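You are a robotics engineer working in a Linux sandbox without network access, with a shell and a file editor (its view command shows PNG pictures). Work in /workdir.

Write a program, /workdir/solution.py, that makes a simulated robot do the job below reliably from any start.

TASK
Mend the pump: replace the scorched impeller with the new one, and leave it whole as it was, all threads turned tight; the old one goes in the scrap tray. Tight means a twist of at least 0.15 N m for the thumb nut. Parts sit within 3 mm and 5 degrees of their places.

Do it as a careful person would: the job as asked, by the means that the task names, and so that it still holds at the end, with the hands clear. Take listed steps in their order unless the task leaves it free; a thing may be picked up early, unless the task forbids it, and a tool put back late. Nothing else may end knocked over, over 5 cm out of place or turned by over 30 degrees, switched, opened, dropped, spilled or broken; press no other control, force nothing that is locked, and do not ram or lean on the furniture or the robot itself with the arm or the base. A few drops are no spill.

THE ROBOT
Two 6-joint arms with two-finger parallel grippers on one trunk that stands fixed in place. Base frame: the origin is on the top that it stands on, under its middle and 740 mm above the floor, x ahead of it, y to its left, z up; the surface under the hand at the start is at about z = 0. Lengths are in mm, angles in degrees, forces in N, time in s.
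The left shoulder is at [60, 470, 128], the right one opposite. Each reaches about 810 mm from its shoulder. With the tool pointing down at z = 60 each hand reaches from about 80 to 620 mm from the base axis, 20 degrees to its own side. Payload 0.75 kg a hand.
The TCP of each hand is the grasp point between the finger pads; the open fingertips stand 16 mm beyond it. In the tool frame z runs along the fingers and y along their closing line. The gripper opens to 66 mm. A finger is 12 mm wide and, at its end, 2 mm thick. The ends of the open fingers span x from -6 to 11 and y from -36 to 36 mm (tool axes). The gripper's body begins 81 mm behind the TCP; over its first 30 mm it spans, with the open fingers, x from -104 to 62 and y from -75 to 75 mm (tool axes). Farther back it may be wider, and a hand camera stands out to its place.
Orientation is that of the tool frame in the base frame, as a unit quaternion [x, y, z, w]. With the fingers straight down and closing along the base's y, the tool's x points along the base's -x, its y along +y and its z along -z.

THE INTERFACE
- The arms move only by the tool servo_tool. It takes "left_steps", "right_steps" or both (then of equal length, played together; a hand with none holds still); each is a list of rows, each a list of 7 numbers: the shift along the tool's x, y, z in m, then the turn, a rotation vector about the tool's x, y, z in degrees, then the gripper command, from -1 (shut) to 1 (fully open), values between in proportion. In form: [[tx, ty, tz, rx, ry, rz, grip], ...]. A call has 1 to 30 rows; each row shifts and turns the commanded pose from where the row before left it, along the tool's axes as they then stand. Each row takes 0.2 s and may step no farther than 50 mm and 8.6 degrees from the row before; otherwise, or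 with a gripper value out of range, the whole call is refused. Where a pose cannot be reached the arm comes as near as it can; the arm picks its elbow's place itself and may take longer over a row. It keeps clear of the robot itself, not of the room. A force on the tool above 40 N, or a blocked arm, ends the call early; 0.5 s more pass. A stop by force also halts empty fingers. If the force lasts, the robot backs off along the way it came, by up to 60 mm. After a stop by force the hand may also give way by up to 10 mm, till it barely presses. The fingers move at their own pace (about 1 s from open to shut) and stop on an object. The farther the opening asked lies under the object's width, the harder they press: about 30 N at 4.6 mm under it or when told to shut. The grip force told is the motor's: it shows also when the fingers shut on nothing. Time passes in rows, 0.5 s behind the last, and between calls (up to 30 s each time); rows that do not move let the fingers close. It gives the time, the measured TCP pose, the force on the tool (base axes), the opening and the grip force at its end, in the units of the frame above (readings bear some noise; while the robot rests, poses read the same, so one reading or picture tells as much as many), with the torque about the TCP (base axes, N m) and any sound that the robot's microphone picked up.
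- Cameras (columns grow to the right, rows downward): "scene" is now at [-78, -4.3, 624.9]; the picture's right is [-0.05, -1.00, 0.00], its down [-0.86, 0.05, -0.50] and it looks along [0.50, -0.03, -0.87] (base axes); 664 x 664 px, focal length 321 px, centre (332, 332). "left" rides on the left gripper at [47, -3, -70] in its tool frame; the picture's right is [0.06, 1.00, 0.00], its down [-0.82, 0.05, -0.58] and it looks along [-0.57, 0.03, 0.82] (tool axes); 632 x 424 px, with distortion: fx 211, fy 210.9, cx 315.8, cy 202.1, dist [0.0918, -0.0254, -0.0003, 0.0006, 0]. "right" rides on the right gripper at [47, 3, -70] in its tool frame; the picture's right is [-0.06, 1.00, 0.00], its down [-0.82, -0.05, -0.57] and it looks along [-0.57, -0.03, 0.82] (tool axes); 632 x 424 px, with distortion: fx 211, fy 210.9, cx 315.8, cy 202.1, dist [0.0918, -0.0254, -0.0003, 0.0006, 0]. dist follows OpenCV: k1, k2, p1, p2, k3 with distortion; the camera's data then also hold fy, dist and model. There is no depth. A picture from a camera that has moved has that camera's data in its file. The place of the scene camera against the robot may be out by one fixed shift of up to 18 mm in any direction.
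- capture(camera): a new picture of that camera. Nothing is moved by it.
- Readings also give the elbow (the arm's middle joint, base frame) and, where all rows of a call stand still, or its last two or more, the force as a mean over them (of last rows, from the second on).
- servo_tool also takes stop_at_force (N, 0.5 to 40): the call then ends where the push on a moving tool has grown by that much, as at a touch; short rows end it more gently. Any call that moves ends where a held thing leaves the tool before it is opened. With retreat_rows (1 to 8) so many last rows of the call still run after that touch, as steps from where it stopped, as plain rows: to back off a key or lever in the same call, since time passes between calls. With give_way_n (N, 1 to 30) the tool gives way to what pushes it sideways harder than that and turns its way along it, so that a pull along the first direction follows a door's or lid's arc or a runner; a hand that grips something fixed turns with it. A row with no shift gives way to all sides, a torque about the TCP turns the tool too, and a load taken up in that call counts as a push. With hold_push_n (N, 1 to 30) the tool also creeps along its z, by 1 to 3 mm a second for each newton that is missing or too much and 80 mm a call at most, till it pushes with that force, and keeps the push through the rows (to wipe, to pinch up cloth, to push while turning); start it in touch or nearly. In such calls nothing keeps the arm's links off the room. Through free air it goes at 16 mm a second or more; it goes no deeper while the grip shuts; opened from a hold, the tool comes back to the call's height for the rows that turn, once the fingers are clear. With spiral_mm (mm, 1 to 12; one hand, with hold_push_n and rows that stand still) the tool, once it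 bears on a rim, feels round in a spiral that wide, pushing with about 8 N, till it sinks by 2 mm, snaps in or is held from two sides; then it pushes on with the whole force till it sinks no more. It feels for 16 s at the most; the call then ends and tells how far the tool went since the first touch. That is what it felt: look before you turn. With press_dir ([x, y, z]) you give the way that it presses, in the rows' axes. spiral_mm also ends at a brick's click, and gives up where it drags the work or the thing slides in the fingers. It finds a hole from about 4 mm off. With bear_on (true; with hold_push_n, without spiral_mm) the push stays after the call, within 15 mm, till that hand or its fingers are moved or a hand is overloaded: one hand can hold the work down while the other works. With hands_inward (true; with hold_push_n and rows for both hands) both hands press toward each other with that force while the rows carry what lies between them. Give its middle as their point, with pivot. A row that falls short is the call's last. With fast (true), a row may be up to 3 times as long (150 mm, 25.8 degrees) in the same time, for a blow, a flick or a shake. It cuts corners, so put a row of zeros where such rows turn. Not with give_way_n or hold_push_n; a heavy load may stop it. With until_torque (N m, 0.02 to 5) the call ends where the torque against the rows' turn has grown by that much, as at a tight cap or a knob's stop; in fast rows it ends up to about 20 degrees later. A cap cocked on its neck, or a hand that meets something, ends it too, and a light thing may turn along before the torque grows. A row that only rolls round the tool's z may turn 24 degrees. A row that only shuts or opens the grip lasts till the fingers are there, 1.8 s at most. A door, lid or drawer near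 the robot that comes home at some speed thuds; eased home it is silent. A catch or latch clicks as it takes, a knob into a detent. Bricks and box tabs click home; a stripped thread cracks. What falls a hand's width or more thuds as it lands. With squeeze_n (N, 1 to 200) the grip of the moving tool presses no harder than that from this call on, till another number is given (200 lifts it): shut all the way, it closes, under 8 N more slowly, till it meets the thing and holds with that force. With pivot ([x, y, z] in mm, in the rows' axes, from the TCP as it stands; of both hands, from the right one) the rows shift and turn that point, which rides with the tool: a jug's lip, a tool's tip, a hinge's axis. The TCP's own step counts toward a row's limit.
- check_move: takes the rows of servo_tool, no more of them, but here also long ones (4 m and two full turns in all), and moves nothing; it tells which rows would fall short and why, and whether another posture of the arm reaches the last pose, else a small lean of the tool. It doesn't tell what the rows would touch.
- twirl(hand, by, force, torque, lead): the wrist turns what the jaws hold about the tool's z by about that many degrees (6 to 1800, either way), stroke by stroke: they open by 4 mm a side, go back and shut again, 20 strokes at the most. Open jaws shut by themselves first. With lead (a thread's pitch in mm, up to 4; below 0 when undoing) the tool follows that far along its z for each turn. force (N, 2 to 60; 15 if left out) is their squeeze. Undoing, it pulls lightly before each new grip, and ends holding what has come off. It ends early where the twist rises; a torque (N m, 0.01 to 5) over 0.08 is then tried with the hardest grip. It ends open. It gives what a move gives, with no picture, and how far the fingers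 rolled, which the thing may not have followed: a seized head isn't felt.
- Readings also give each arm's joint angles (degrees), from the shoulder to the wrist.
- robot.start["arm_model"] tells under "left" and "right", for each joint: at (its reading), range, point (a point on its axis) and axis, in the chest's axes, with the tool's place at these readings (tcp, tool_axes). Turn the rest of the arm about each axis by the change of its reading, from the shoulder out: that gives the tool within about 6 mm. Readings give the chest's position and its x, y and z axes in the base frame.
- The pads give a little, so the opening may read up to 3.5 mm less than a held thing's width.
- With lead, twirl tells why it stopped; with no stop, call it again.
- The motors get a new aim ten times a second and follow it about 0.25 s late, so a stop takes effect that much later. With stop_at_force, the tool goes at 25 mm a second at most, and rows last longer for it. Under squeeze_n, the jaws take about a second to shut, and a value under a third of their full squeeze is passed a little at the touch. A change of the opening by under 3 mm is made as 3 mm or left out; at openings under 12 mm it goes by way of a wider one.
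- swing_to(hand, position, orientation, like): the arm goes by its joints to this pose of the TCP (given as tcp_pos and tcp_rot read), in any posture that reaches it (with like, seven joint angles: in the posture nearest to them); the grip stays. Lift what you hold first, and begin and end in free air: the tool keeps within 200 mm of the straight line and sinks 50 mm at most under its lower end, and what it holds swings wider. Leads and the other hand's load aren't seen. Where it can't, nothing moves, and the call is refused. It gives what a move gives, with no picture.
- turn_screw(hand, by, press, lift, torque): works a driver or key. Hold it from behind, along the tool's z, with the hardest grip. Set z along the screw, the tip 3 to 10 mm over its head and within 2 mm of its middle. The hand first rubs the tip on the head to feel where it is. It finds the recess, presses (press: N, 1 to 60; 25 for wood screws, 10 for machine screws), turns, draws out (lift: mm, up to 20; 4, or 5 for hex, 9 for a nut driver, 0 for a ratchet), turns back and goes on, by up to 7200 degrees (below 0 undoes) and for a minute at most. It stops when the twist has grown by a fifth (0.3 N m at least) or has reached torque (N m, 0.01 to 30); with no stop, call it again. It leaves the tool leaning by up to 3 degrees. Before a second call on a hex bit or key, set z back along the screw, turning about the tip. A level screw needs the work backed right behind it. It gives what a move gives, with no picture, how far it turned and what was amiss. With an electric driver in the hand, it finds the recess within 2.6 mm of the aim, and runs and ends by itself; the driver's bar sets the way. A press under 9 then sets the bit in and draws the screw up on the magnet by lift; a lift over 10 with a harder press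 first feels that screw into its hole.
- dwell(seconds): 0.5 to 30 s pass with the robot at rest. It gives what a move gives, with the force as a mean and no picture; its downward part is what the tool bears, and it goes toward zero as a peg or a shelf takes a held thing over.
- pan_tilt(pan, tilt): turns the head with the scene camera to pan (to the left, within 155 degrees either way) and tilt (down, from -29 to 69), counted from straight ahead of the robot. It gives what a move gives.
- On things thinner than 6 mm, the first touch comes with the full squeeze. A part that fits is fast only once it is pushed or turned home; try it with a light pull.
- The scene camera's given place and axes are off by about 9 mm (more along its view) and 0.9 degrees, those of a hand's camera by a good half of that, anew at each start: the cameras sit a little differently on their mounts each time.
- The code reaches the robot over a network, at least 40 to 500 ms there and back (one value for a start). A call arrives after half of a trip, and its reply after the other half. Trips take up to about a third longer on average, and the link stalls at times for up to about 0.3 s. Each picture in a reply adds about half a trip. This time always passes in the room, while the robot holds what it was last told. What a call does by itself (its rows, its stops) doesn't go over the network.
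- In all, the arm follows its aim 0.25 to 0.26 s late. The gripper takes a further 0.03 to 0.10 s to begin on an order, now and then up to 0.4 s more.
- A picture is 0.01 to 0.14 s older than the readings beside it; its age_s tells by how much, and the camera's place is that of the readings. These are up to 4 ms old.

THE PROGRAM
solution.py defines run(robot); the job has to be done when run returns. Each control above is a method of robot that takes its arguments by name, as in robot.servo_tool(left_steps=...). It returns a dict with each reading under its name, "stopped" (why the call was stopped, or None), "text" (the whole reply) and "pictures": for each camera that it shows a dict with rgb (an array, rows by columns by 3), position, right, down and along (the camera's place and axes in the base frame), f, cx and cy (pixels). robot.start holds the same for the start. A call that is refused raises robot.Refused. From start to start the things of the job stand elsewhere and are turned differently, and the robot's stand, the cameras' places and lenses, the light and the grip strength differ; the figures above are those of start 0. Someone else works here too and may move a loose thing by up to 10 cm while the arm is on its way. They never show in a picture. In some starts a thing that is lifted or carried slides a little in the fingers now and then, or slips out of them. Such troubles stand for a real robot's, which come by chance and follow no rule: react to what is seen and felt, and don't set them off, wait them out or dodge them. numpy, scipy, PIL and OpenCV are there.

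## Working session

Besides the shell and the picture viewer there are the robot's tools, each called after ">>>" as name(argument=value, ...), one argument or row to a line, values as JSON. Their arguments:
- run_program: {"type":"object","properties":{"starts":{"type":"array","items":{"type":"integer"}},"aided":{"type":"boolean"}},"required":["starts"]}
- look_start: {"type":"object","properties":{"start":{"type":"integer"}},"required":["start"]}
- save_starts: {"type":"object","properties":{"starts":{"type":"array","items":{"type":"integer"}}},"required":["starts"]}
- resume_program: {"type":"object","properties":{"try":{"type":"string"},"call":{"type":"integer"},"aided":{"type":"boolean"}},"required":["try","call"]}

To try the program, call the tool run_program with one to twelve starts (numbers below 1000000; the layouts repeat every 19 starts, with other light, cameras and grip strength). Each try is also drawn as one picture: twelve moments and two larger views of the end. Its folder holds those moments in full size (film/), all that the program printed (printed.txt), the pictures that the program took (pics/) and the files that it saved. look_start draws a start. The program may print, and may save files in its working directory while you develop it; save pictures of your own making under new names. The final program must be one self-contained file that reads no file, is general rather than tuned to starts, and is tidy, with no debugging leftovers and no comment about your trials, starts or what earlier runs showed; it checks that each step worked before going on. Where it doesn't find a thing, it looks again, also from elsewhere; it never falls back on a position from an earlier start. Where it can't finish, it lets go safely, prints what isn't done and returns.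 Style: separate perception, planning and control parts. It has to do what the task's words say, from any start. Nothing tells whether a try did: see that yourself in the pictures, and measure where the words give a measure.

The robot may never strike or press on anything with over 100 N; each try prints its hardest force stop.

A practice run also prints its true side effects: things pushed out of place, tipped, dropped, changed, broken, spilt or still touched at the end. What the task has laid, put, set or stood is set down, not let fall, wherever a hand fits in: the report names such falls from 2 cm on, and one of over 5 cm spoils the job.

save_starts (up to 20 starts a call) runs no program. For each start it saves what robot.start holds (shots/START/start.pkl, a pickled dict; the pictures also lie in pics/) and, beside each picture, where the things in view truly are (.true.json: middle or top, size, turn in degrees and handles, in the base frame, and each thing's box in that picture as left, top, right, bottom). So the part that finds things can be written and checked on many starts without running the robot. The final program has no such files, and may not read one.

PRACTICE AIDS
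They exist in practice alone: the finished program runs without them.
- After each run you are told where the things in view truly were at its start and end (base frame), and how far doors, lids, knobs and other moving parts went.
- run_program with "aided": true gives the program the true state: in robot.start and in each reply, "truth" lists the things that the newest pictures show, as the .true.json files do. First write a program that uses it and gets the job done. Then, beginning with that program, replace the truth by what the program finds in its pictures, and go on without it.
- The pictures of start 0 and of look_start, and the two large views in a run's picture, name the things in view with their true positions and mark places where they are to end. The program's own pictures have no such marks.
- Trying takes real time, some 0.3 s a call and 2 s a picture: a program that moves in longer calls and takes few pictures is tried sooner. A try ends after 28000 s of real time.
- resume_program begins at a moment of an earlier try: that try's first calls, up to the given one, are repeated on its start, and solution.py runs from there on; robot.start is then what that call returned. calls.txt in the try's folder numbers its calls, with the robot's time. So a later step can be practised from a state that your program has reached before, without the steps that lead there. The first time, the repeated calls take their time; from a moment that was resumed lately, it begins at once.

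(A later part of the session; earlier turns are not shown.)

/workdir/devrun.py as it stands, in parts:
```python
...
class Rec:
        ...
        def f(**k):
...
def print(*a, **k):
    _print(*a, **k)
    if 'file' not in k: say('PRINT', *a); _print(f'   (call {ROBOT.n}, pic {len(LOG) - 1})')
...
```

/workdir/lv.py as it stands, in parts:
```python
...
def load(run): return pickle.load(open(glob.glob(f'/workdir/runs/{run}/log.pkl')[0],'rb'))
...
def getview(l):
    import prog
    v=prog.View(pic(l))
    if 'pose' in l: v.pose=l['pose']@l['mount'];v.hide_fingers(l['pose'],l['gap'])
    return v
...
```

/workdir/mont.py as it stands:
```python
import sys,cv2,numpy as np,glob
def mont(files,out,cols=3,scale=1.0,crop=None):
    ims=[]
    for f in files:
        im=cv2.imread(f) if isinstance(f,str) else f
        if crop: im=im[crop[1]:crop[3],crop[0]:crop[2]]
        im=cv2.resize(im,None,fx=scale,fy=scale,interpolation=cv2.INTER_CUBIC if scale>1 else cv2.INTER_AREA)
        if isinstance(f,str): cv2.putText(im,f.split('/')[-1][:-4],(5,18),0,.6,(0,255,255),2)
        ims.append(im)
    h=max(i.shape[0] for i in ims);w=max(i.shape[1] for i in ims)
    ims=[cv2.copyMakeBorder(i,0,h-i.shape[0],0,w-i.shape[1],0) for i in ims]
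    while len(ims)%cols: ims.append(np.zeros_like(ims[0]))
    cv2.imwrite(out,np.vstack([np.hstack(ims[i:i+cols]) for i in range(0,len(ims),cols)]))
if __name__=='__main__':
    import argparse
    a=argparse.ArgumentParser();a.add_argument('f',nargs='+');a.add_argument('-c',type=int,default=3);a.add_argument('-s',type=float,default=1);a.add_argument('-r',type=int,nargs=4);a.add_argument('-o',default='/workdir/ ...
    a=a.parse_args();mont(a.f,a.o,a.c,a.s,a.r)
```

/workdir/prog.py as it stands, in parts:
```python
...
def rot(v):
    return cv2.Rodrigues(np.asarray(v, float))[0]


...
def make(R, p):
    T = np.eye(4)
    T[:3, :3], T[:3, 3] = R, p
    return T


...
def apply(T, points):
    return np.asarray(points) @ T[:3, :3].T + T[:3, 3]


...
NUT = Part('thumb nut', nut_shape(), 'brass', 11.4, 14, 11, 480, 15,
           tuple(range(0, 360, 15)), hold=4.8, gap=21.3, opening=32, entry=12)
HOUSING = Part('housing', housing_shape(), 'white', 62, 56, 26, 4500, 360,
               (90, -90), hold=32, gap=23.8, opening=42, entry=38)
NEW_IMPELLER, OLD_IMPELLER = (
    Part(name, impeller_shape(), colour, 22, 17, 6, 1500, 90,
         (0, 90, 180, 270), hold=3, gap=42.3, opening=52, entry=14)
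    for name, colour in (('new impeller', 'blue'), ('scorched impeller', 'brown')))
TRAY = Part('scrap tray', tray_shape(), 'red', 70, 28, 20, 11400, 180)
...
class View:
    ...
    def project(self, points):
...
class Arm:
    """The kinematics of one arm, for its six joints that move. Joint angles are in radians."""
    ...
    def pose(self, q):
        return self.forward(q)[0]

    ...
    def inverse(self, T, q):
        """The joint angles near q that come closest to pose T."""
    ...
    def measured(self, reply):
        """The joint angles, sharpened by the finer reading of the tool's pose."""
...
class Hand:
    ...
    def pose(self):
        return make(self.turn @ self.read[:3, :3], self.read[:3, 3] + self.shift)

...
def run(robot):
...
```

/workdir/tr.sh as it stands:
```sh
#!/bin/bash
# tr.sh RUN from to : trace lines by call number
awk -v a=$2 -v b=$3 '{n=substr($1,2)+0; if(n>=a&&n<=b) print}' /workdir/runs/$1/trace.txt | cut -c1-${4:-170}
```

```bash
cd /workdir; ./tr.sh 021_start0 387 602 135 | grep -v 'track thumb\|pump 0\|track housing' | head -230
```

```text
[387 t578 p109]     track new impeller 0.88 100 [-0.35 -0.06  0.84 -0.15  0.47  0.13]
[387 t578 p109] ===== 7 put the housing back p housing [355.0, 255.0, 39.0] y-60.0 t0;  impeller [279.0, 20.0, 98.0] y1.0 t0; thumb nut
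[387 t578 p109] PICK_UP
[387 t578 p109] ENGAGE
[387 t578 p109] REST
[388 t579 p109]   roll 1 (0, 42) True twist -0.02 l tip [279.04  17.23 142.37] F[-0.4  0.  -1.4] gap 41.9
[389 t582 p109]   follow 13 l tip [361.35 254.54 103.93] F[ 2.  -1.9 -0.5] gap 41.9 err [ 0.86 -1.68  4.13] j [ 36.   5. 106.  -1.  68.
[390 t582 p110]     find housing 0.83 243 [360.39 257.92  12.03   0.54   0.11  30.04]
[390 t582 p110]     colour 0.72
[390 t582 p110] CLOSE_IN
[391 t585 p110]   follow 8 l tip [361.12 258.03  76.49] F[-0.3 -0.4  0.5] gap 41.9 err [0.48 0.76 2.46] j [ 36.   7. 109.  -1.  63. -23
[393 t587 p110]   settle 2 [-0.11 -0.14  1.5  -0.34  0.08  0.07] [-0.9  0.3  0.7]
[395 t590 p111]   follow 8 l tip [360.63 257.18  42.43] F[-0.6 -0.1  0.8] gap 41.9 err [ 0.07  0.1  -1.53] j [ 36.  10. 112.  -2.  57. 
[398 t592 p111]   settle 3 [ 0.19 -0.01 -0.44 -0.18 -0.04 -0.04] [ 0.4 -0.9 -1.5]
[401 t594 p112]   roll 1 (0, 0) True twist 0.01 l tip [360.95 257.03  45.12] F[-1.6  0.9  0.6] gap 23.8
[402 t596 p112]   follow 5 l tip [361.44 256.73  76.83] F[-0.8  0.2 -2.6] gap 23.8 err [ 0.39 -0.26  1.7 ] j [ 36.   7. 109.  -2.  63. 
[403 t596 p113] INSERT
[404 t600 p113]   follow 14 l tip [278.79  17.88 176.72] F[-0.8  4.8 -2.9] gap 23.8 err [-0.01  1.08  0.62] j [ 65.  30.  54.  -2.  95.
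[405 t600 p114]     pump 40 0.85 92 [ 0.41  0.28  0.17  0.05 -0.33  0.51]
[405 t600 p114]   load [  0.64   1.05 143.43] tilt 0.1
[406 t602 p114]   follow 5 l tip [278.63  17.04 164.55] F[ 1.1 -3.3  0.7] gap 23.8 err [-0.12  0.17  0.43] j [ 65.  30.  56.  -2.  93. 
[407 t602 p115]   load [ -0.31   0.55 130.55] tilt 0.6
[413 t607 p115]   settle 6 [-0.1   0.19 -0.46  0.53 -0.45 -0.04] [-0.4  0.1 -0.1]
[414 t607 p116]   load [  1.02   0.48 125.58] tilt 0.8
[420 t612 p116]   settle 6 [-0.32  0.01  0.6   0.18  0.05  0.08] [ 0.5 -3.  -0.3]
[421 t612 p117]   load [ -0.85   0.61 126.99] tilt 0.3
[431 t620 p117]   settle 10 [-0.33  0.38  0.6   0.37 -0.4  -0.22] [-0.7  2.  -1.4]
[432 t620 p118]   load [ -0.28   0.7  126.65] tilt 0.6
[442 t629 p118]   settle 10 [-0.2  -0.29 -1.95  0.74 -0.36 -0.11] [-0.2 -1.2 -1.8]
[443 t629 p119]   load [  0.62   0.12 124.04] tilt 0.9
[453 t637 p119]   settle 10 [-0.24  0.33  0.43  0.88 -0.26 -0.05] [-1.8  3.4 -0.7]
[454 t637 p120]   load [  1.13   0.18 125.61] tilt 1.3
[455 t639 p120]   follow 3 l tip [278.55  15.93 154.12] F[ 2.8 -5.   1.9] gap 23.8 err [-0.11 -0.88 -1.1 ] j [ 66.  28.  60.  -2.  89. 
[456 t639 p121]   load [ -0.88  -0.03 121.61] tilt 0.6
[457 t640 p121]   push [ 0.44 -0.23 -3.  ] l tip [277.68  16.97 154.88] F[ 3.6 -4.4  2.1] gap 23.8
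[458 t640 p122]   load [ -1.39   0.3  122.01] tilt 1.3
[459 t641 p122]   push [ 0.69 -0.25 -3.  ] l tip [277.29  17.33 154.67] F[ 3.8 -5.   2.4] gap 23.8
[460 t641 p123]   load [ -0.79   0.11 121.26] tilt 1.5
[461 t642 p123]   push [ 0.4 -0.3 -3. ] l tip [277.97  17.36 152.23] F[ 2.  -3.7  0.1] gap 23.8
[462 t642 p124]   load [ -0.31  -0.47 119.25] tilt 1.6
[463 t643 p124]   push [ 0.15  0.23 -3.  ] l tip [277.64  17.04 147.99] F[ 3.1 -3.3  1.2] gap 23.8
[464 t643 p125]   load [ -0.48   0.06 114.54] tilt 1.6
[465 t644 p125]   push [ 0.24 -0.03 -3.  ] l tip [277.39  16.86 146.29] F[ 2.4 -4.2  0.9] gap 23.8
[466 t644 p126]   load [ -0.3   -0.52 113.26] tilt 1.7
[467 t645 p126]   push [ 0.15  0.21 -3.  ] l tip [277.52  17.06 142.38] F[ 3.7 -4.9  0.2] gap 23.8
[468 t645 p127]   load [ -0.36  -0.03 108.97] tilt 1.6
[469 t646 p127]   push [ 0.18 -0.21 -3.  ] l tip [277.7   16.84 139.46] F[ 1.9 -3.3  0.8] gap 23.8
[470 t646 p128]   load [ -0.32  -0.36 106.25] tilt 1.7
[471 t647 p128]   push [ 0.16  0.18 -3.  ] l tip [277.31  17.41 136.49] F[ 1.9 -3.7  1.7] gap 23.8
[472 t647 p129]   load [ -0.33   0.   103.57] tilt 1.7
[473 t648 p129]   push [ 0.16 -0.   -3.  ] l tip [277.73  17.22 133.66] F[ 1.5 -4.7  0.5] gap 23.8
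[474 t648 p130]   load [ -0.23   0.06 100.61] tilt 1.7
[475 t649 p130]   push [ 0.12 -0.2  -3.  ] l tip [277.6   16.97 131.62] F[ 2.  -4.4 -0.3] gap 23.8
[476 t649 p131]   load [-0.12  0.18 98.9 ] tilt 2.3
[477 t650 p131]   push [ 0.06 -0.19 -3.  ] l tip [277.89  18.03 128.38] F[ 4.  -5.4  2. ] gap 23.8
[478 t650 p132]   load [-0.    0.09 95.5 ] tilt 2.4
[479 t651 p132]   push [ 0.  -0.4 -3. ] l tip [277.51  17.76 126.94] F[ 2.8 -3.6  1.2] gap 23.8
[480 t651 p133]   load [-0.01  0.07 93.92] tilt 2.6
[481 t652 p133]   push [ 0.01 -0.03 -3.  ] l tip [277.85  17.85 125.28] F[ 2.2 -3.5  0.9] gap 23.8
[482 t652 p134]   load [ 0.06 -0.06 92.24] tilt 2.6
[483 t653 p134]   push [-0.03  0.03 -3.  ] l tip [277.63  17.81 121.85] F[ 3.4 -3.5  1.6] gap 23.8
[484 t653 p135]   load [ 0.06 -0.1  88.57] tilt 2.7
[485 t654 p135]   push [-0.03  0.05 -3.  ] l tip [277.71  17.87 120.62] F[ 0.5 -1.4 -0.1] gap 23.8
[486 t654 p136]   load [ 0.14 -0.14 87.71] tilt 2.8
[487 t655 p136]   push [-0.07  0.07 -3.  ] l tip [277.95  16.94 118.55] F[ 2.4 -2.   7.2] gap 24.0
[488 t655 p137]   load [ 0.07 -0.2  85.64] tilt 1.8
[489 t656 p137]   push [-0.04  0.1  -3.  ] l tip [278.38  16.74 118.28] F[ 2.2 -0.5 10. ] gap 24.0
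[490 t656 p138]   load [ 0.08 -0.31 85.41] tilt 1.4
[490 t656 p138] LEAVE_ON_PUMP
[492 t658 p138]   roll 1 (0, 42) True twist 0.0 l tip [278.42  16.82 118.3 ] F[ 0.1 -0.7 -0.2] gap 41.9
[493 t662 p138]   follow 19 l tip [278.32  17.39 173.5 ] F[-1.3  4.7 -1.6] gap 41.9 err [-0.13  0.6  -0.8 ] j [ 65.  27.  59.  -3.  90.
[494 t662 p139] ===== 8 tighten nut 1 p housing [273.0, 19.0, 113.0] y-89.0 t0;  impeller [279.0, 20.0, 98.0] y1.0 t0; thumb nut [410.0
[494 t662 p139] PICK_UP
[494 t662 p139] ENGAGE
[494 t662 p139] REST
[495 t664 p139]   roll 1 (0, 32) True twist 0.01 l tip [278.71  17.   174.25] F[-1.8  4.1 -1.6] gap 32.0
[496 t667 p139]   follow 10 l tip [410.74  88.88  60.01] F[-3.4  3.   0. ] gap 32.0 err [1.61 1.07 1.49] j [ 48.  35.  67.  -1.  76. -5
[497 t667 p140]     find thumb nut 0.85 61 [409.39  89.05  12.38  -0.01   0.06  80.22]
[497 t667 p140]     colour 0.85
[497 t667 p140] CLOSE_IN
[498 t670 p140]   follow 7 l tip [409.2   88.33  33.53] F[ 0.4 -1.9  0.8] gap 32.0 err [-0.2  -0.69  1.15] j [ 48.  37.  70.  -2.  72. 
[498 t670 p140]   settle 0 [-0.2  -0.69  1.15 -0.19  0.   -0.28] [ 0.4 -1.9  0.8]
[500 t672 p141]   follow 5 l tip [410.24  89.21  16.91] F[ 0.4 -0.4  1.2] gap 32.0 err [0.64 0.51 0.44] j [ 48.  38.  71.  -2.  70. -50
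[501 t672 p141]   settle 1 [-0.12 -0.22  0.24 -0.14 -0.07  0.2 ] [-1.3  0.5  0. ]
[504 t674 p142]   roll 1 (0, 0) True twist 0.02 l tip [409.36  87.81  16.91] F[-0.6  1.3  0.4] gap 21.8
[505 t676 p142]   follow 5 l tip [408.6   86.77  42.92] F[-0.2  1.2 -0.8] gap 21.8 err [-0.67 -1.02 -3.99] j [ 48.  36.  69.  -1.  74. 
[506 t676 p143] INSERT
[507 t682 p143]   follow 25 l tip [327.06  17.03 146.71] F[ 2.9 -5.6  1.4] gap 21.8 err [ 0.05 -0.18 -1.69] j [ 60.  38.  46.  -2.  97.
[508 t682 p144]     pump 40 0.82 257 [-0.17  0.4  -0.48  0.09 -0.06  0.3 ]
[508 t682 p144]   load [ 48.08  -0.72 141.71] tilt 1.6
[509 t684 p144]   follow 4 l tip [327.77  16.91 134.15] F[ 3.5 -5.4  0.9] gap 21.8 err [ 0.64 -0.45 -2.29] j [ 61.  37.  49.  -3.  94. 
[510 t684 p145]   load [ 48.3   -0.11 128.15] tilt 1.2
[518 t691 p145]   settle 8 [-0.16 -0.21  0.14 -0.42 -0.06 -0.02] [ 3.2 -5.2  0.7]
[519 t691 p146]   load [ 47.85  -0.55 126.04] tilt 0.4
[529 t700 p146]   settle 10 [-0.19  0.16  0.96  0.26 -0.05  0.2 ] [-1.1  2.8 -0.5]
[530 t700 p147]   load [ 47.76   0.14 127.  ] tilt 0.2
[531 t701 p147]   follow 4 l tip [327.68  16.61 127.09] F[ 2.6 -4.3  3.3] gap 21.8 err [ 0.4  -0.56 -0.32] j [ 61.  36.  53.  -4.  90. 
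[532 t701 p148]   load [ 48.38  -0.12 121.7 ] tilt 0.5
[533 t702 p148]   push [-0.19 -0.02 -3.  ] l tip [327.09  18.   122.26] F[ 2.4 -4.9  0.8] gap 21.8
[534 t702 p149]   load [ 47.78   0.75 116.53] tilt 0.4
[535 t703 p149]   push [ 0.11 -0.6  -3.  ] l tip [326.91  17.11 122.1 ] F[ 1.9 -3.4  1.2] gap 21.8
[536 t703 p150]   load [ 47.96   0.02 116.69] tilt 0.5
[537 t704 p150]   push [ 0.02 -0.01 -3.  ] l tip [327.    17.08 121.54] F[ 1.3 -0.8  5.5] gap 21.8
[538 t704 p151]   load [ 47.73   0.32 115.65] tilt 0.8
[539 t708 p151]   roll 12 (0, 32) True twist -0.01 l tip [326.1   18.27 120.87] F[-0.3  1.2 -1.7] gap 31.7
[541 t708 p152]   nut height 4.65
[542 t715 p152]   roll 24 (0, 32) True twist 0.01 l tip [326.37  17.99 120.59] F[ 0.7 -1.5  0.3] gap 31.8
[543 t715 p153]   nut height 4.26
[544 t722 p153]   roll 24 (0, 32) True twist 0.0 l tip [326.24  17.86 120.31] F[-0.3  0.6 -0.4] gap 31.8
[545 t722 p154]   nut height 3.76
[548 t725 p154]   settle 3 [-0.28  0.42 -0.1  -0.39 -0.35 -0.13] [-0.6  3.2 -1.6]
[550 t732 p154]   roll 24 (0, 32) True twist 0.0 l tip [326.4   17.12 119.15] F[-0.9  0.3 -0.1] gap 32.0
[551 t732 p155]   nut height 3.28
[552 t739 p155]   roll 24 (0, 32) True twist 0.02 l tip [326.35  17.31 119.78] F[-1.   3.1 -1.3] gap 32.2
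[553 t739 p156]   nut height 2.92
[554 t746 p156]   roll 24 (0, 32) True twist -0.04 l tip [326.34  17.18 120.06] F[-1.   1.1 -0.2] gap 31.7
[555 t746 p157]   nut height 2.4
[558 t749 p157]   settle 3 [ 0.1  -0.31  1.03 -0.53 -0.49 -0.01] [-0.9  0.4 -0.6]
[560 t756 p157]   roll 24 (0, 32) True twist -0.02 l tip [326.61  17.12 119.32] F[-1.3  2.1 -1.1] gap 31.8
[561 t756 p158]   nut height 2.19
[562 t763 p158]   roll 24 (0, 32) True twist 0.0 l tip [326.32  16.96 118.33] F[ 0.5 -0.5 -0.1] gap 31.8
[563 t763 p159]   nut height 1.45
[564 t767 p159]   roll 14 (0, 0) True twist 0.01 l tip [326.19  17.87 117.95] F[0.5 1.2 2.3] gap 21.1
[565 t769 p159]   roll 6 (0, 32) True twist -0.01 l tip [327.06  17.21 118.15] F[0.  0.3 0.3] gap 32.2
[566 t769 p160]   nut height 1.37
[567 t773 p160]   roll 14 (0, 0) True twist 0.05 l tip [326.77  17.   117.91] F[ 2.5 -2.6  6.9] gap 21.4
[568 t775 p160]   roll 6 (0, 32) True twist 0.02 l tip [326.46  17.09 117.82] F[ 0.4 -1.1  0.6] gap 32.3
[569 t775 p161]   nut height 1.14
[570 t779 p161]   roll 14 (0, 0) True twist 0.06 l tip [326.46  17.29 117.72] F[ 0.7 -1.3  2.8] gap 21.8
[571 t781 p161]   roll 6 (0, 32) True twist -0.03 l tip [326.13  17.62 120.42] F[-2.1  4.9 -1.3] gap 31.8
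[572 t781 p162]   nut height 0.98
[573 t782 p162]   settle 1 [-0.44  0.52  0.13  0.09  0.09  0.25] [-2.1  3.3 -0.4]
[575 t786 p162]   roll 14 (0, 0) True twist 0.02 l tip [327.76  16.92 116.99] F[ 3.8 -5.9  6.3] gap 21.0
[576 t789 p162]   roll 6 (0, 32) True twist -0.01 l tip [325.93  17.39 116.5 ] F[ 0.5 -1.6  0.7] gap 32.0
[577 t789 p163]   nut height 0.81
[578 t793 p163]   roll 14 (0, 0) True twist 0.06 l tip [326.36  17.6  116.64] F[ 0.3 -2.1  1.7] gap 21.8
[579 t795 p163]   roll 6 (0, 32) True twist 0.02 l tip [326.15  17.08 117.14] F[ 1.  -0.8  0.8] gap 31.7
[580 t795 p164]   nut height 0.73
[581 t799 p164]   roll 14 (0, 0) True twist 0.03 l tip [326.49  17.66 117.02] F[-1.   0.8  0.6] gap 21.8
[582 t801 p164]   roll 6 (0, 32) True twist 0.01 l tip [326.24  16.58 116.81] F[ 0.3 -0.7  0.3] gap 31.7
[583 t801 p165]   nut height 0.45
[584 t805 p165]   roll 14 (0, 0) True twist 0.07 l tip [326.03  18.03 117.25] F[ 0.8 -0.8  3.6] gap 21.0
[585 t807 p165]   roll 6 (0, 32) True twist -0.02 l tip [325.92  17.51 117.33] F[0.6 0.7 0.1] gap 32.0
[586 t807 p166]   nut height 0.29
[587 t811 p166]   roll 14 (0, 0) True twist 0.07 l tip [326.15  17.61 116.94] F[ 1.3 -0.8  2. ] gap 21.8
[588 t813 p166]   roll 6 (0, 32) True twist 0.0 l tip [326.07  16.02 116.65] F[ 1.4 -3.7  1.4] gap 31.8
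[589 t813 p167]   nut height -0.06
[590 t815 p167] REPLY stopped in row 5 (left hand): the torque grew by the amount asked; the commanded pose is now the measured one ['s
[590 t815 p167]   roll 14 (0, 0) False twist -0.15 l tip [325.06  16.65 117.  ] F[ 1.2 -2.6  7.4] gap 21.0
[591 t816 p167]   roll 1 (3, 0) True twist 0.16 l tip [325.09  16.73 117.01] F[-3.1  3.   0. ] gap 21.0
[592 t816 p167]   roll 1 (3, 0) True twist 0.17 l tip [325.09  16.78 116.99] F[-1.5  3.7  0.4] gap 21.0
[593 t817 p167]   roll 1 (3, 0) True twist 0.2 l tip [325.15  16.93 117.1 ] F[-1.   1.   0.4] gap 21.0
[594 t818 p167]   roll 1 (3, 0) True twist 0.24 l tip [325.15  16.92 116.97] F[ 0.2 -1.7  7. ] gap 21.0
[595 t819 p167]   roll 1 (3, 0) True twist 0.29 l tip [325.19  17.04 116.99] F[-0.6  1.1 -0.1] gap 21.0
[596 t820 p167]   roll 1 (3, 0) True twist 0.25 l tip [325.23  17.02 117.  ] F[-0.5  0.6  3.7] gap 21.0
[597 t820 p167]   roll 1 (3, 0) True twist 0.27 l tip [325.23  17.   116.91] F[ 0.3 -1.1  7.3] gap 21.0
[598 t821 p167]   roll 1 (3, 0) True twist 0.31 l tip [325.23  17.08 116.8 ] F[ 0.1 -1.6  7.4] gap 21.1
[600 t823 p167]   roll 1 (0, 32) True twist 0.05 l tip [325.04  17.2  116.98] F[ 0.   0.6 -0.6] gap 32.0
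[601 t823 p168]   nut height -0.16
[602 t826 p168]   follow 9 l tip [324.83  17.01 159.15] F[-2.8  5.5 -1.4] gap 32.0 err [-0.21  0.02  1.02] j [60. 36. 46. -2. 97. 64.]
[602 t826 p168] ===== 9 tighten nut 2 p housing [274.0, 20.0, 113.0] y-89.0 t0;  impeller [279.0, 21.0, 98.0] y1.0 t0; thumb nut [327.0
[602 t826 p168] PICK_UP
[602 t826 p168] ENGAGE
[602 t826 p168] REST
```

```bash
cd /workdir; cat > t6.py <<'E'
import pickle,glob,numpy as np,sys
from prog import *
np.set_printoptions(precision=2,suppress=True,linewidth=200)
def series(run,side):
    s=int(run.split('start')[1].split('_')[0])
    st=pickle.load(open(f'shots/{s%19}/start.pkl','rb'))
    arm=Arm(st,side);q=arm.measured(st);aim=arm.pose(q);qa=q.copy()
    out=[]
    for n,name,k,r in pickle.load(open(f'runs/{run}/calls.pkl','rb')):
        if name!='servo_tool' or side+'_steps' not in k: continue
        q0=q;qa0=qa;rows=[]
        for row in k[side+'_steps']:
            aim=aim@make(rot(np.radians(row[3:6])),np.array(row[:3])*1000);qa=arm.inverse(aim,qa);rows.append(qa)
        q=arm.measured(r)
        out.append(dict(n=n,rows=np.degrees(rows),q0=np.degrees(q0),q=np.degrees(q),a0=np.degrees(qa0),a=np.degrees(qa),F=np.array(r[side+'_wrist_force']),t=r['t'],grip=[x[6] for x in k[side+'_steps']],p=arm.pose(q)[:3,3]))
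        if r['stopped']: aim=arm.pose(q);qa=q.copy()
    return out
if __name__=='__main__':
    for o in series(sys.argv[1],sys.argv[2]):
        if int(sys.argv[3])<=o['n']<=int(sys.argv[4]):
            print(o['n'],len(o['rows']),'da',o['a']-o['a0'],'dq',o['q']-o['q0'],'a-q',o['a']-o['q'],o['F'])
E
python t6.py 021_start0 left 404 470
```

```text
404 15 da [ 28.9   25.27 -54.95   0.11  31.81  -1.38] dq [ 28.79  23.27 -54.74  -0.21  31.94  -1.17] a-q [ 0.15  0.57 -0.69  0.32  0.24 -0.26] [-0.8  4.8 -2.9]
406 6 da [ 0.2  -2.37  3.76 -0.43 -2.96  1.01] dq [ 0.25  0.07  2.2  -0.31 -2.    0.26] a-q [ 0.11 -1.86  0.88  0.19 -0.72  0.49] [ 1.1 -3.3  0.7]
408 1 da [-0.1   1.21  0.39 -0.42 -0.42 -0.08] dq [-0.02  0.    0.01 -0.31 -0.27  0.25] a-q [ 0.02 -0.65  1.25  0.09 -0.87  0.16] [ 0.8 -0.5  0.5]
409 1 da [-0.    0.    0.42  0.34 -0.31 -0.32] dq [ 0.01  0.    0.72  0.02 -0.59 -0.15] a-q [ 0.01 -0.65  0.95  0.42 -0.58 -0.02] [ 0.7 -2.3  0.8]
410 1 da [ 0.    0.   -0.41  0.08  0.39  0.13] dq [ 0.02 -0.    0.06 -0.05 -0.03 -0.08] a-q [-0.01 -0.64  0.48  0.55 -0.17  0.19] [ 1.2 -2.   1. ]
411 1 da [ 0.01 -0.02  0.08  0.06 -0.22  0.17] dq [-0.03 -0.    0.17  0.2  -0.03  0.03] a-q [ 0.03 -0.66  0.38  0.41 -0.36  0.33] [ 1.2 -1.3 -0.2]
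412 1 da [-0.01  0.02  0.05 -0.1  -0.22 -0.14] dq [ 0.01  0.01 -0.    0.   -0.01  0.01] a-q [ 0.01 -0.66  0.43  0.31 -0.57  0.18] [-0.7  0.7 -0.5]
413 1 da [ 0.   -0.    0.03  0.01  0.17  0.15] dq [ 0.   -0.01 -0.01 -0.    0.   -0.  ] a-q [ 0.01 -0.65  0.47  0.31 -0.41  0.33] [-0.4  0.1 -0.1]
415 1 da [-0.   -1.57  1.53  0.36 -1.28  0.13] dq [ 0.02 -0.01  0.73  0.13 -0.86  0.57] a-q [-0.01 -2.22  1.26  0.54 -0.82 -0.11] [ 2.  -4.9  1. ]
416 1 da [ 0.01 -0.12 -0.56  0.02  0.66 -0.45] dq [ 0.03 -0.09  0.09  0.12  0.08 -0.25] a-q [-0.04 -2.25  0.6   0.44 -0.24 -0.31] [ 1.5 -1.8 -1.2]
417 1 da [ 0.01 -0.27  0.05 -0.3  -0.23 -0.05] dq [-0.   -0.1   0.   -0.02  0.22 -0.24] a-q [-0.02 -2.41  0.65  0.16 -0.69 -0.13] [ 0.9 -0.6 -1.7]
418 1 da [ 0.01 -0.16 -0.01 -0.05 -0.19  0.29] dq [ 0.01 -0.42 -0.01 -0.3  -0.31 -0.13] a-q [-0.03 -2.16  0.65  0.41 -0.58  0.29] [ 2.5 -4.8  1. ]
419 1 da [0.   0.75 0.02 0.29 0.34 0.12] dq [-0.02  0.01 -0.01  0.38 -0.05  0.31] a-q [-0.   -1.41  0.68  0.32 -0.19  0.11] [ 1.6 -4.6  0.7]
420 1 da [-0.02  0.   -0.01 -0.25  0.1  -0.3 ] dq [ 0.01 -0.04  0.08 -0.08  0.16  0.  ] a-q [-0.03 -1.37  0.6   0.15 -0.25 -0.19] [ 0.5 -3.  -0.3]
422 1 da [ 0.01  0.92  0.03 -0.17 -0.56 -0.05] dq [-0.02 -0.04  0.15 -0.17 -0.49 -0.32] a-q [ 0.   -0.42  0.47  0.15 -0.31  0.07] [ 0.5 -0.4  0.7]
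423 1 da [-0.01 -0.88  0.08  0.12  0.02  0.33] dq [ 0.05 -0.01  0.04 -0.23 -0.1   0.15] a-q [-0.05 -1.29  0.52  0.5  -0.2   0.25] [ 1.8 -4.3  0.2]
424 1 da [ 0.02 -0.01  0.02  0.12  0.21  0.06] dq [-0.01  0.03  0.38  0.33 -0.1   0.37] a-q [-0.03 -1.33  0.15  0.28  0.11 -0.06] [ 2.1 -5.2 -0.2]
425 1 da [ 0.   -0.96  0.2  -0.29 -0.58 -0.37] dq [ 0.01 -0.42  0.17 -0.27 -0.45 -0.13] a-q [-0.03 -1.86  0.18  0.27 -0.02 -0.3 ] [ 2.6 -5.2  1.4]
426 1 da [-0.    2.35 -1.53  0.24  1.59 -0.11] dq [ 0.01 -0.12 -0.25  0.08  1.01 -0.32] a-q [-0.04  0.61 -1.1   0.42  0.56 -0.08] [-1.2  4.9 -2.3]
427 1 da [ 0.01  0.28 -0.13 -0.1  -0.35  0.34] dq [ 0.02  0.62 -0.87  0.05  0.18 -0.04] a-q [-0.05  0.28 -0.36  0.27  0.03  0.3 ] [-3.2  5.1 -2.3]
428 1 da [ 0.01  0.21  0.24 -0.2   0.3   0.12] dq [-0.02  0.11  0.11 -0.12  0.1   0.3 ] a-q [-0.02  0.38 -0.23  0.19  0.24  0.12] [ 0.9 -0.6  0. ]
429 1 da [-0.02  0.04  0.02  0.11 -0.39 -0.31] dq [-0.03  0.31 -0.18 -0.02  0.1  -0.01] a-q [-0.01  0.11 -0.02  0.32 -0.25 -0.18] [-1.2  4.  -2.6]
430 1 da [-0.01 -0.72 -0.08  0.23  0.25 -0.06] dq [ 0.05  0.01 -0.06  0.11  0.35  0.02] a-q [-0.07 -0.61 -0.05  0.44 -0.35 -0.26] [-1.9  3.9 -2. ]
431 1 da [ 0.02  0.02 -0.05 -0.32 -0.28 -0.03] dq [-0.01  0.02 -0.23 -0.05  0.04 -0.32] a-q [-0.03 -0.61  0.14  0.17 -0.67  0.04] [-0.7  2.  -1.4]
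433 1 da [-0.   -0.01 -0.07 -0.08 -0.    0.35] dq [ 0.02 -0.01 -0.   -0.3  -0.55  0.5 ] a-q [-0.06 -0.61  0.07  0.39 -0.13 -0.12] [ 0.8 -1.3  0. ]
434 1 da [ 0.01  0.02 -0.05  0.26  0.51 -0.37] dq [-0.01 -0.   -0.    0.03  0.57 -0.19] a-q [-0.04 -0.59  0.02  0.63 -0.18 -0.29] [-2.3  3.3 -2.8]
435 1 da [ 0.   -0.01  0.02  0.09 -0.38 -0.03] dq [ 0.01 -0.   -0.53  0.18  0.18 -0.18] a-q [-0.05 -0.59  0.58  0.54 -0.74 -0.15] [-2.   4.1 -2.8]
436 1 da [ 0.    1.18 -0.27 -0.08  0.69  0.28] dq [ 0.01  0.29 -0.02  0.06  0.08 -0.03] a-q [-0.06  0.3   0.33  0.4  -0.13  0.17] [-0.8  2.2 -0.8]
437 1 da [ 0.   -0.84  0.47 -0.22 -0.21  0.07] dq [-0.01  0.24 -0.03  0.02  0.25 -0.01] a-q [-0.05 -0.79  0.83  0.15 -0.59  0.24] [ 0.4  0.1 -0.4]
438 1 da [-0.01 -0.78 -0.43 -0.05  0.12  0.05] dq [-0.01 -0.02  0.17 -0.28 -0.2  -0.01] a-q [-0.05 -1.55  0.23  0.38 -0.26  0.3 ] [ 0.6 -2.3  0.2]
439 1 da [-0.   -0.16  0.11  0.29 -0.12  0.08] dq [ 0.02 -0.03  0.06  0.19 -0.15  0.51] a-q [-0.06 -1.68  0.27  0.48 -0.22 -0.13] [ 2.1 -4.7  1. ]
440 1 da [ 0.01 -0.15  0.04 -0.26 -0.08 -0.41] dq [-0.   -0.    0.15  0.01 -0.15 -0.27] a-q [-0.05 -1.83  0.16  0.21 -0.15 -0.28] [ 3.  -5.4  2.1]
441 1 da [ 0.   -0.18  0.05 -0.02 -0.07 -0.04] dq [ 0.   -0.03  0.02  0.    0.03  0.  ] a-q [-0.05 -1.97  0.19  0.19 -0.25 -0.31] [ 0.8  0.4 -2.4]
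442 1 da [-0.   -0.15  0.04 -0.04  0.01 -0.05] dq [ 0.01 -0.04  0.01 -0.01 -0.01 -0.17] a-q [-0.06 -2.08  0.22  0.16 -0.24 -0.19] [-0.2 -1.2 -1.8]
444 1 da [-0.   -0.13 -0.01  0.29  0.29  0.07] dq [-0.01 -0.02 -0.06 -0.    0.13 -0.01] a-q [-0.05 -2.19  0.27  0.46 -0.08 -0.11] [ 0.  -1.9 -1.3]
445 1 da [-0.01 -0.09 -0.05  0.07 -0.14  0.  ] dq [ 0.01 -0.01 -0.05 -0.03  0.12  0.  ] a-q [-0.07 -2.27  0.27  0.56 -0.34 -0.11] [ 1.5 -1.4 -1.2]
446 1 da [ 0.01 -0.06 -0.02  0.03  0.06 -0.  ] dq [ 0.03 -0.34 -0.04 -0.    0.02  0.01] a-q [-0.09 -1.99  0.29  0.59 -0.3  -0.12] [ 1.9 -4.8  1. ]
447 1 da [ 0.02  1.68  0.02 -0.15 -0.02  0.02] dq [ 0.01 -0.04 -0.1   0.09  0.01  0.01] a-q [-0.08 -0.26  0.42  0.35 -0.33 -0.12] [-1.9  4.9 -2.8]
448 1 da [-0.   -0.9   0.82 -0.15 -0.57  0.19] dq [-0.02  0.01  0.18 -0.06 -0.21 -0.01] a-q [-0.06 -1.17  1.05  0.25 -0.69  0.08] [ 0.5 -2.1  0.4]
449 1 da [-0.01  1.01 -0.54  0.13  0.56 -0.16] dq [ 0.03  0.01  0.08  0.04 -0.01  0.06] a-q [-0.1  -0.17  0.43  0.34 -0.13 -0.14] [ 1.  -2.6 -0.2]
450 1 da [ 0.02  0.    0.08 -0.21 -0.23  0.04] dq [ 0.02  0.01  0.04 -0.02 -0.06  0.06] a-q [-0.1  -0.18  0.47  0.16 -0.3  -0.16] [ 0.2 -0.6 -0.8]
451 1 da [ 0.01  0.08  0.01 -0.09  0.2   0.03] dq [ 0.01  0.01 -0.03 -0.11  0.29 -0.  ] a-q [-0.1  -0.11  0.51  0.18 -0.38 -0.13] [-1.7  3.6 -2.5]
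452 1 da [ 0.    0.07 -0.02  0.12 -0.35 -0.  ] dq [ 0.    0.02 -0.04  0.    0.01  0.  ] a-q [-0.1  -0.06  0.52  0.3  -0.73 -0.13] [-1.8  3.9 -1.6]
453 1 da [ 0.    0.06 -0.01 -0.17 -0.05 -0.  ] dq [-0.02  0.1  -0.    0.   -0.01 -0.06] a-q [-0.08 -0.1   0.51  0.13 -0.77 -0.07] [-1.8  3.4 -0.7]
455 4 da [ 0.23 -3.33  3.65  0.4  -2.98  0.43] dq [ 0.08 -1.36  3.17  0.22 -3.11  0.29] a-q [ 0.08 -2.07  0.99  0.3  -0.64  0.07] [ 2.8 -5.   1.9]
457 1 da [-0.04  0.07  0.45  0.   -0.52 -0.02] dq [-0.02 -0.23  0.38  0.01 -0.4  -0.  ] a-q [ 0.05 -1.77  1.07  0.29 -0.77  0.05] [ 3.6 -4.4  2.1]
459 1 da [-0.06  0.1   0.41  0.   -0.51 -0.04] dq [-0.04 -0.08  0.24 -0.02 -0.37 -0.06] a-q [ 0.03 -1.59  1.23  0.31 -0.9   0.07] [ 3.8 -5.   2.4]
461 1 da [-0.03  0.1   0.41  0.   -0.51 -0.01] dq [-0.03 -0.04  0.5  -0.09 -0.6   0.05] a-q [ 0.03 -1.45  1.14  0.4  -0.81  0.01] [ 2.  -3.7  0.1]
463 1 da [-0.03 -0.05  0.65  0.   -0.61 -0.01] dq [-0.02 -0.03  0.88 -0.   -0.82  0.01] a-q [ 0.03 -1.47  0.91  0.41 -0.59 -0.  ] [ 3.1 -3.3  1.2]
465 1 da [-0.03  0.03  0.51  0.   -0.55 -0.01] dq [ 0.02 -0.02  0.3  -0.01 -0.39  0.02] a-q [-0.02 -1.41  1.13  0.42 -0.75 -0.03] [ 2.4 -4.2  0.9]
467 1 da [-0.03 -0.01  0.59 -0.   -0.58 -0.  ] dq [-0.01 -0.02  0.8  -0.01 -0.72 -0.03] a-q [-0.03 -1.4   0.92  0.43 -0.61 -0.  ] [ 3.7 -4.9  0.2]
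469 1 da [-0.01  0.08  0.44 -0.   -0.52  0.01] dq [-0.01  0.    0.5  -0.   -0.62  0.01] a-q [-0.03 -1.32  0.86  0.43 -0.5   0.  ] [ 1.9 -3.3  0.8]
```

```bash
cd /workdir; ls runs | tr '\n' ' '; ls runs/021_start0 | tr '\n' ' '; cat > t7.py <<'E'
import lv,glob,numpy as np,sys
for run in sorted(glob.glob('runs/'+sys.argv[1]+'*')):
    try: L=lv.load(run[5:])
    except Exception as e: continue
    last={}
    for l in L:
        for t in l.get('truth') or []:
            if 'centre' not in t or 'nut' in t['name']: continue
            c=np.array(t['centre'])
            if t['name'] in last and np.linalg.norm(c-last[t['name']])>12 and abs(c[2]-last[t['name']][2])<8 and c[2]<60 or t['name'] in last and 'motor' in t['name'] and np.linalg.norm(c-last[t['name']])>5:
                print(run[5:],l['n'],t['name'],last[t['name']],c,t['yaw'],t['tilt'],l.get('where','')[-50:])
            last[t['name']]=c
E
python t7.py 0 2>&1 | head -40
```

```text
002_start0 003_start0 004_start0 005_start0 006_start0 007_start0 008_start0 009_start0 010_start0 011_start0 012_start0 013_start0 014_start0 015_start0 016_start0 017_start0 018_start1 018_start2 018_start3 018_start4 019_start9 020_start0 020_start2 021_start0 021_start1 021_start18 021_start2 021_start4 021_start9 calls.pkl calls.txt cp0.pkl cp1.pkl cp10.pkl cp11.pkl cp12.pkl cp2.pkl cp3.pkl cp4.pkl cp5.pkl cp6.pkl cp7.pkl cp8.pkl cp9.pkl film film.png log.pkl pics printed.txt solution.py trace.txt Traceback (most recent call last):
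  File "/workdir/t7.py", line 7, in <module>
    for t in l.get('truth') or []:
             ^^^^^
AttributeError: 'tuple' object has no attribute 'get'
```

```bash
cd /workdir; python t7.py 021 2>&1 | head -40;  python t7.py 020 2>&1 | head; python t7.py 019 2>&1 | head;  python t7.py 018 2>&1 | head; grep -h '=====' runs/021_start{1,18}/trace.txt | cut -c1-420
```

```text
[0 t0 p-1] ===== 0 find the pump 
[11 t16 p4] ===== 1 take off nut 1 p housing [273.0, -80.0, 113.0] y-90.0 t0;  impeller [203.0, 127.0, 20.0] y154.0 t0; thumb nut [327.0, -80.0, 118.0] y-90.0 t0; thumb nut [259.0, -36.0, 118.0] y-90.0 t0; thumb nut [259.0, -123.0, 118.0] y-90.0 t0;  impeller [279.0, -80.0, 98.0] y-90.0 t0; ump motor [280.0, -80.0, 67.0] y-90.0 t0; crap tray [281.0, -295.0, 25.0] y-90.0 t0
[71 t140 p23] ===== 2 take off nut 2 p housing [274.0, -81.0, 113.0] y-91.0 t0;  impeller [203.0, 127.0, 20.0] y154.0 t0; thumb nut [430.0, -66.0, 18.0] y-31.0 t0; thumb nut [261.0, -37.0, 118.0] y-91.0 t0; thumb nut [259.0, -124.0, 118.0] y-91.0 t0;  impeller [280.0, -81.0, 98.0] y-91.0 t0; ump motor [281.0, -81.0, 67.0] y-91.0 t0; crap tray [281.0, -295.0, 25.0] y-90.0 t0
[136 t269 p42] ===== 3 take off nut 3 p housing [274.0, -81.0, 113.0] y-91.0 t0;  impeller [203.0, 127.0, 20.0] y154.0 t0; thumb nut [430.0, -66.0, 18.0] y-31.0 t0; thumb nut [400.0, -164.0, 18.0] y-122.0 t0; thumb nut [259.0, -124.0, 118.0] y-91.0 t0;  impeller [280.0, -81.0, 98.0] y-91.0 t0; ump motor [281.0, -81.0, 67.0] y-91.0 t0; crap tray [281.0, -295.0, 25.0] y-90.0 t0
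[196 t390 p61] ===== 4 take off the housing p housing [274.0, -81.0, 113.0] y-91.0 t0;  impeller [203.0, 127.0, 20.0] y154.0 t0; thumb nut [430.0, -66.0, 18.0] y-31.0 t0; thumb nut [400.0, -164.0, 18.0] y-122.0 t0; thumb nut [389.0, -233.0, 18.0] y-53.0 t0;  impeller [280.0, -81.0, 98.0] y-91.0 t0; crap tray [281.0, -295.0, 25.0] y-90.0 t0; ump motor [281.0, -81.0, 67.0] y-91.0 t0
[229 t438 p69] ===== 5 put the scorched impeller in the tray p housing [417.0, -339.0, 39.0] y-121.0 t0;  impeller [203.0, 127.0, 20.0] y154.0 t0; thumb nut [430.0, -66.0, 18.0] y-31.0 t0; thumb nut [400.0, -164.0, 18.0] y-122.0 t0; thumb nut [389.0, -233.0, 18.0] y-53.0 t0;  impeller [280.0, -81.0, 98.0] y-91.0 t0; crap tray [281.0, -295.0, 25.0] y-90.0 t0; ump motor [281.0, -81.0, 67.0] y-91.0 t0
[0 t0 p-1] ===== 0 find the pump 
[11 t17 p4] ===== 1 take off nut 1 p housing [273.0, 20.0, 113.0] y-90.0 t0;  impeller [178.0, 132.0, 18.0] y-4.0 t28; thumb nut [327.0, 20.0, 118.0] y-90.0 t0; thumb nut [259.0, 63.0, 118.0] y-90.0 t0; thumb nut [259.0, -24.0, 118.0] y-90.0 t0;  impeller [279.0, 20.0, 98.0] y-90.0 t0; ump motor [280.0, 20.0, 67.0] y-90.0 t0; crap tray [281.0, -195.0, 25.0] y-90.0 t0
[78 t140 p23] ===== 2 take off nut 2 p housing [273.0, 21.0, 113.0] y-89.0 t0;  impeller [178.0, 132.0, 18.0] y-4.0 t28; thumb nut [391.0, 118.0, 18.0] y58.0 t0; thumb nut [259.0, 64.0, 118.0] y-89.0 t0; thumb nut [260.0, -23.0, 118.0] y-89.0 t0; ump motor [280.0, 21.0, 67.0] y-89.0 t0; crap tray [281.0, -195.0, 25.0] y-90.0 t0
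[147 t270 p42] ===== 3 take off nut 3 p housing [272.0, 23.0, 113.0] y-89.0 t0;  impeller [177.0, 132.0, 18.0] y-4.0 t27; thumb nut [391.0, 118.0, 18.0] y58.0 t0; thumb nut [340.0, 161.0, 18.0] y-48.0 t0; thumb nut [259.0, -20.0, 118.0] y-89.0 t0; ump motor [279.0, 24.0, 67.0] y-89.0 t0; crap tray [281.0, -195.0, 25.0] y-90.0 t0
[228 t410 p61] ===== 4 take off the housing p housing [271.0, 23.0, 113.0] y-89.0 t0;  impeller [177.0, 132.0, 18.0] y-4.0 t27; thumb nut [391.0, 118.0, 18.0] y58.0 t0; thumb nut [340.0, 161.0, 18.0] y-48.0 t0; thumb nut [428.0, 42.0, 18.0] y49.0 t0; ump motor [278.0, 24.0, 67.0] y-89.0 t0; crap tray [281.0, -195.0, 25.0] y-90.0 t0
[260 t448 p68] ===== 5 put the scorched impeller in the tray p housing [381.0, 258.0, 39.0] y-59.0 t0;  impeller [177.0, 132.0, 18.0] y-4.0 t27; thumb nut [391.0, 118.0, 18.0] y58.0 t0; thumb nut [340.0, 161.0, 18.0] y-48.0 t0; thumb nut [428.0, 42.0, 18.0] y49.0 t0;  impeller [277.0, 24.0, 98.0] y-89.0 t0; ump motor [278.0, 24.0, 67.0] y-89.0 t0; crap tray [281.0, -195.0, 25.0] y-90.0 t0
```

```bash
cd /workdir; cat > t8.py <<'E'
from prog import *
import lv,glob,pickle
np.set_printoptions(precision=2,suppress=True,linewidth=200)
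P={p.name:p for p in (NUT,HOUSING,NEW_IMPELLER,OLD_IMPELLER,TRAY)}
D={}
for run in sorted(glob.glob('runs/021*')):
    L=lv.load(run[5:])
    for i,l in enumerate(L):
        if 'pose' not in l: continue
        fs=[f for f in l['fits'] if f['kind']=='find' and f['share']>.7 or f['name']=='scrap tray' and f['share']>.8]
        if not fs: continue
        v=lv.getview(l);f=fs[-1];v.pose=f['cam'];part=P[f['name']]
        inside=np.zeros_like(v.hidden)
        for h in part.shape.hulls: cv2.fillConvexPoly(inside,cv2.convexHull(np.rint(v.project(apply(f['pose'],h))).astype(np.int32)),1)
        inside=cv2.erode(inside,np.ones((3,3),np.uint8))&(v.hidden==0)
        px=v.image[inside>0]
        D.setdefault(f['name'],[]).append((run[-2:],i,px))
pickle.dump(D,open('col.pkl','wb'))
for n,items in D.items():
    print(n)
    seen={}
    for r,i,px in items:
        seen[r]=seen.get(r,0)+1
        if seen[r]>3: continue
        R,G,B=px.T
        print('  ',r,i,'g',np.percentile(G,[10,50,90]).round(),'r/g',np.percentile(R/G,[10,50,90]),'b/g',np.percentile(B/G,[10,50,90]))
E
python t8.py
```

```text
thumb nut
   t0 23 g [ 59. 190. 232.] r/g [1.07 1.15 1.21] b/g [0.35 0.47 0.53]
   t0 42 g [ 68. 216. 249.] r/g [1.   1.1  1.15] b/g [0.38 0.52 0.67]
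   t0 61 g [ 49. 174. 227.] r/g [1.09 1.18 1.26] b/g [0.32 0.45 0.52]
   t1 23 g [ 32.  76. 121.] r/g [1.19 1.26 1.29] b/g [0.37 0.42 0.47]
   t1 42 g [34. 54. 64.] r/g [1.15 1.28 1.31] b/g [0.34 0.38 0.46]
   t1 61 g [43. 58. 66.] r/g [1.16 1.27 1.3 ] b/g [0.35 0.39 0.48]
   18 23 g [42. 50. 53.] r/g [0.99 1.24 1.27] b/g [0.33 0.36 0.45]
   18 42 g [ 38. 184. 232.] r/g [1.05 1.14 1.19] b/g [0.33 0.48 0.54]
   18 61 g [ 32. 183. 228.] r/g [1.07 1.13 1.18] b/g [0.3  0.49 0.56]
   t2 23 g [31. 33. 38.] r/g [1.03 1.27 1.3 ] b/g [0.28 0.31 0.42]
   t2 42 g [31. 39. 41.] r/g [1.04 1.26 1.28] b/g [0.3  0.33 0.43]
   t2 61 g [44. 51. 56.] r/g [1.09 1.24 1.26] b/g [0.34 0.37 0.46]
   t4 23 g [37. 40. 43.] r/g [1.07 1.29 1.33] b/g [0.3  0.34 0.48]
   t4 42 g [ 63. 192. 240.] r/g [1.04 1.14 1.2 ] b/g [0.4  0.49 0.57]
   t4 61 g [119. 170. 219.] r/g [1.08 1.14 1.22] b/g [0.43 0.49 0.59]
   t9 23 g [32. 57. 76.] r/g [0.97 1.16 1.18] b/g [0.38 0.42 0.5 ]
   t9 43 g [ 52. 139. 201.] r/g [1.04 1.12 1.15] b/g [0.44 0.49 0.54]
   t9 62 g [ 49. 220. 254.] r/g [0.97 1.02 1.06] b/g [0.44 0.58 0.72]
housing
   t0 68 g [ 49. 167. 194.] r/g [1.   1.01 1.02] b/g [0.84 0.91 0.93]
   t0 110 g [ 51. 175. 201.] r/g [1.   1.01 1.02] b/g [0.84 0.91 0.93]
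   t1 69 g [ 85. 176. 190.] r/g [0.97 0.99 0.99] b/g [0.98 0.99 1.  ]
   18 68 g [ 40. 164. 201.] r/g [0.95 0.97 0.98] b/g [0.91 0.97 0.98]
   t2 68 g [ 97. 160. 197.] r/g [0.95 0.96 0.96] b/g [0.94 0.96 0.97]
   t9 70 g [ 46. 163. 196.] r/g [0.88 0.91 0.92] b/g [1.01 1.05 1.06]
scrap tray
   t0 78 g [ 6. 44. 58.] r/g [1.61 2.58 5.86] b/g [0.6  0.86 0.91]
   t0 84 g [ 5. 35. 48.] r/g [1.61 2.72 6.12] b/g [0.57 0.84 0.9 ]
   t1 74 g [ 9. 44. 54.] r/g [1.47 2.46 5.  ] b/g [0.7  0.96 1.02]
   18 79 g [ 6. 32. 45.] r/g [1.4  2.34 4.7 ] b/g [0.63 0.96 1.04]
   18 80 g [ 4. 28. 41.] r/g [1.53 2.51 5.86] b/g [0.64 0.97 1.05]
   t2 73 g [ 6. 41. 53.] r/g [1.44 2.63 5.48] b/g [0.7  0.92 0.97]
   t4 81 g [ 7. 28. 45.] r/g [1.58 2.77 4.98] b/g [0.63 0.92 0.99]
   t9 79 g [ 7. 29. 48.] r/g [1.62 3.   5.12] b/g [0.67 0.95 1.05]
scorched impeller
   t0 80 g [22. 49. 68.] r/g [1.42 1.51 1.85] b/g [0.49 0.65 0.72]
   t0 85 g [24. 53. 74.] r/g [1.43 1.52 1.83] b/g [0.5  0.65 0.71]
   t1 82 g [15. 50. 73.] r/g [1.4  1.48 2.05] b/g [0.55 0.72 0.77]
   t1 83 g [19. 41. 62.] r/g [1.45 1.52 1.82] b/g [0.56 0.68 0.73]
   t1 84 g [15. 45. 59.] r/g [1.38 1.46 1.83] b/g [0.58 0.73 0.79]
   18 87 g [13. 41. 66.] r/g [1.35 1.42 1.78] b/g [0.59 0.71 0.76]
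   t2 74 g [29. 54. 75.] r/g [1.34 1.41 1.64] b/g [0.63 0.71 0.77]
   t4 82 g [16. 34. 52.] r/g [1.35 1.5  1.77] b/g [0.55 0.67 0.77]
   t4 83 g [17. 35. 55.] r/g [1.36 1.5  1.73] b/g [0.57 0.67 0.76]
   t4 91 g [30. 49. 68.] r/g [1.32 1.4  1.57] b/g [0.63 0.72 0.79]
   t9 85 g [12. 46. 70.] r/g [1.38 1.49 2.09] b/g [0.56 0.74 0.81]
new impeller
   t0 86 g [ 49.  89. 114.] r/g [0.5  0.58 0.63] b/g [1.43 1.5  1.61]
   t0 87 g [ 62.  89. 116.] r/g [0.51 0.58 0.62] b/g [1.43 1.5  1.6 ]
   t2 76 g [19. 56. 96.] r/g [0.32 0.53 0.59] b/g [1.57 1.67 2.13]
   t2 77 g [14. 50. 82.] r/g [0.36 0.53 0.63] b/g [1.55 1.66 2.24]
```

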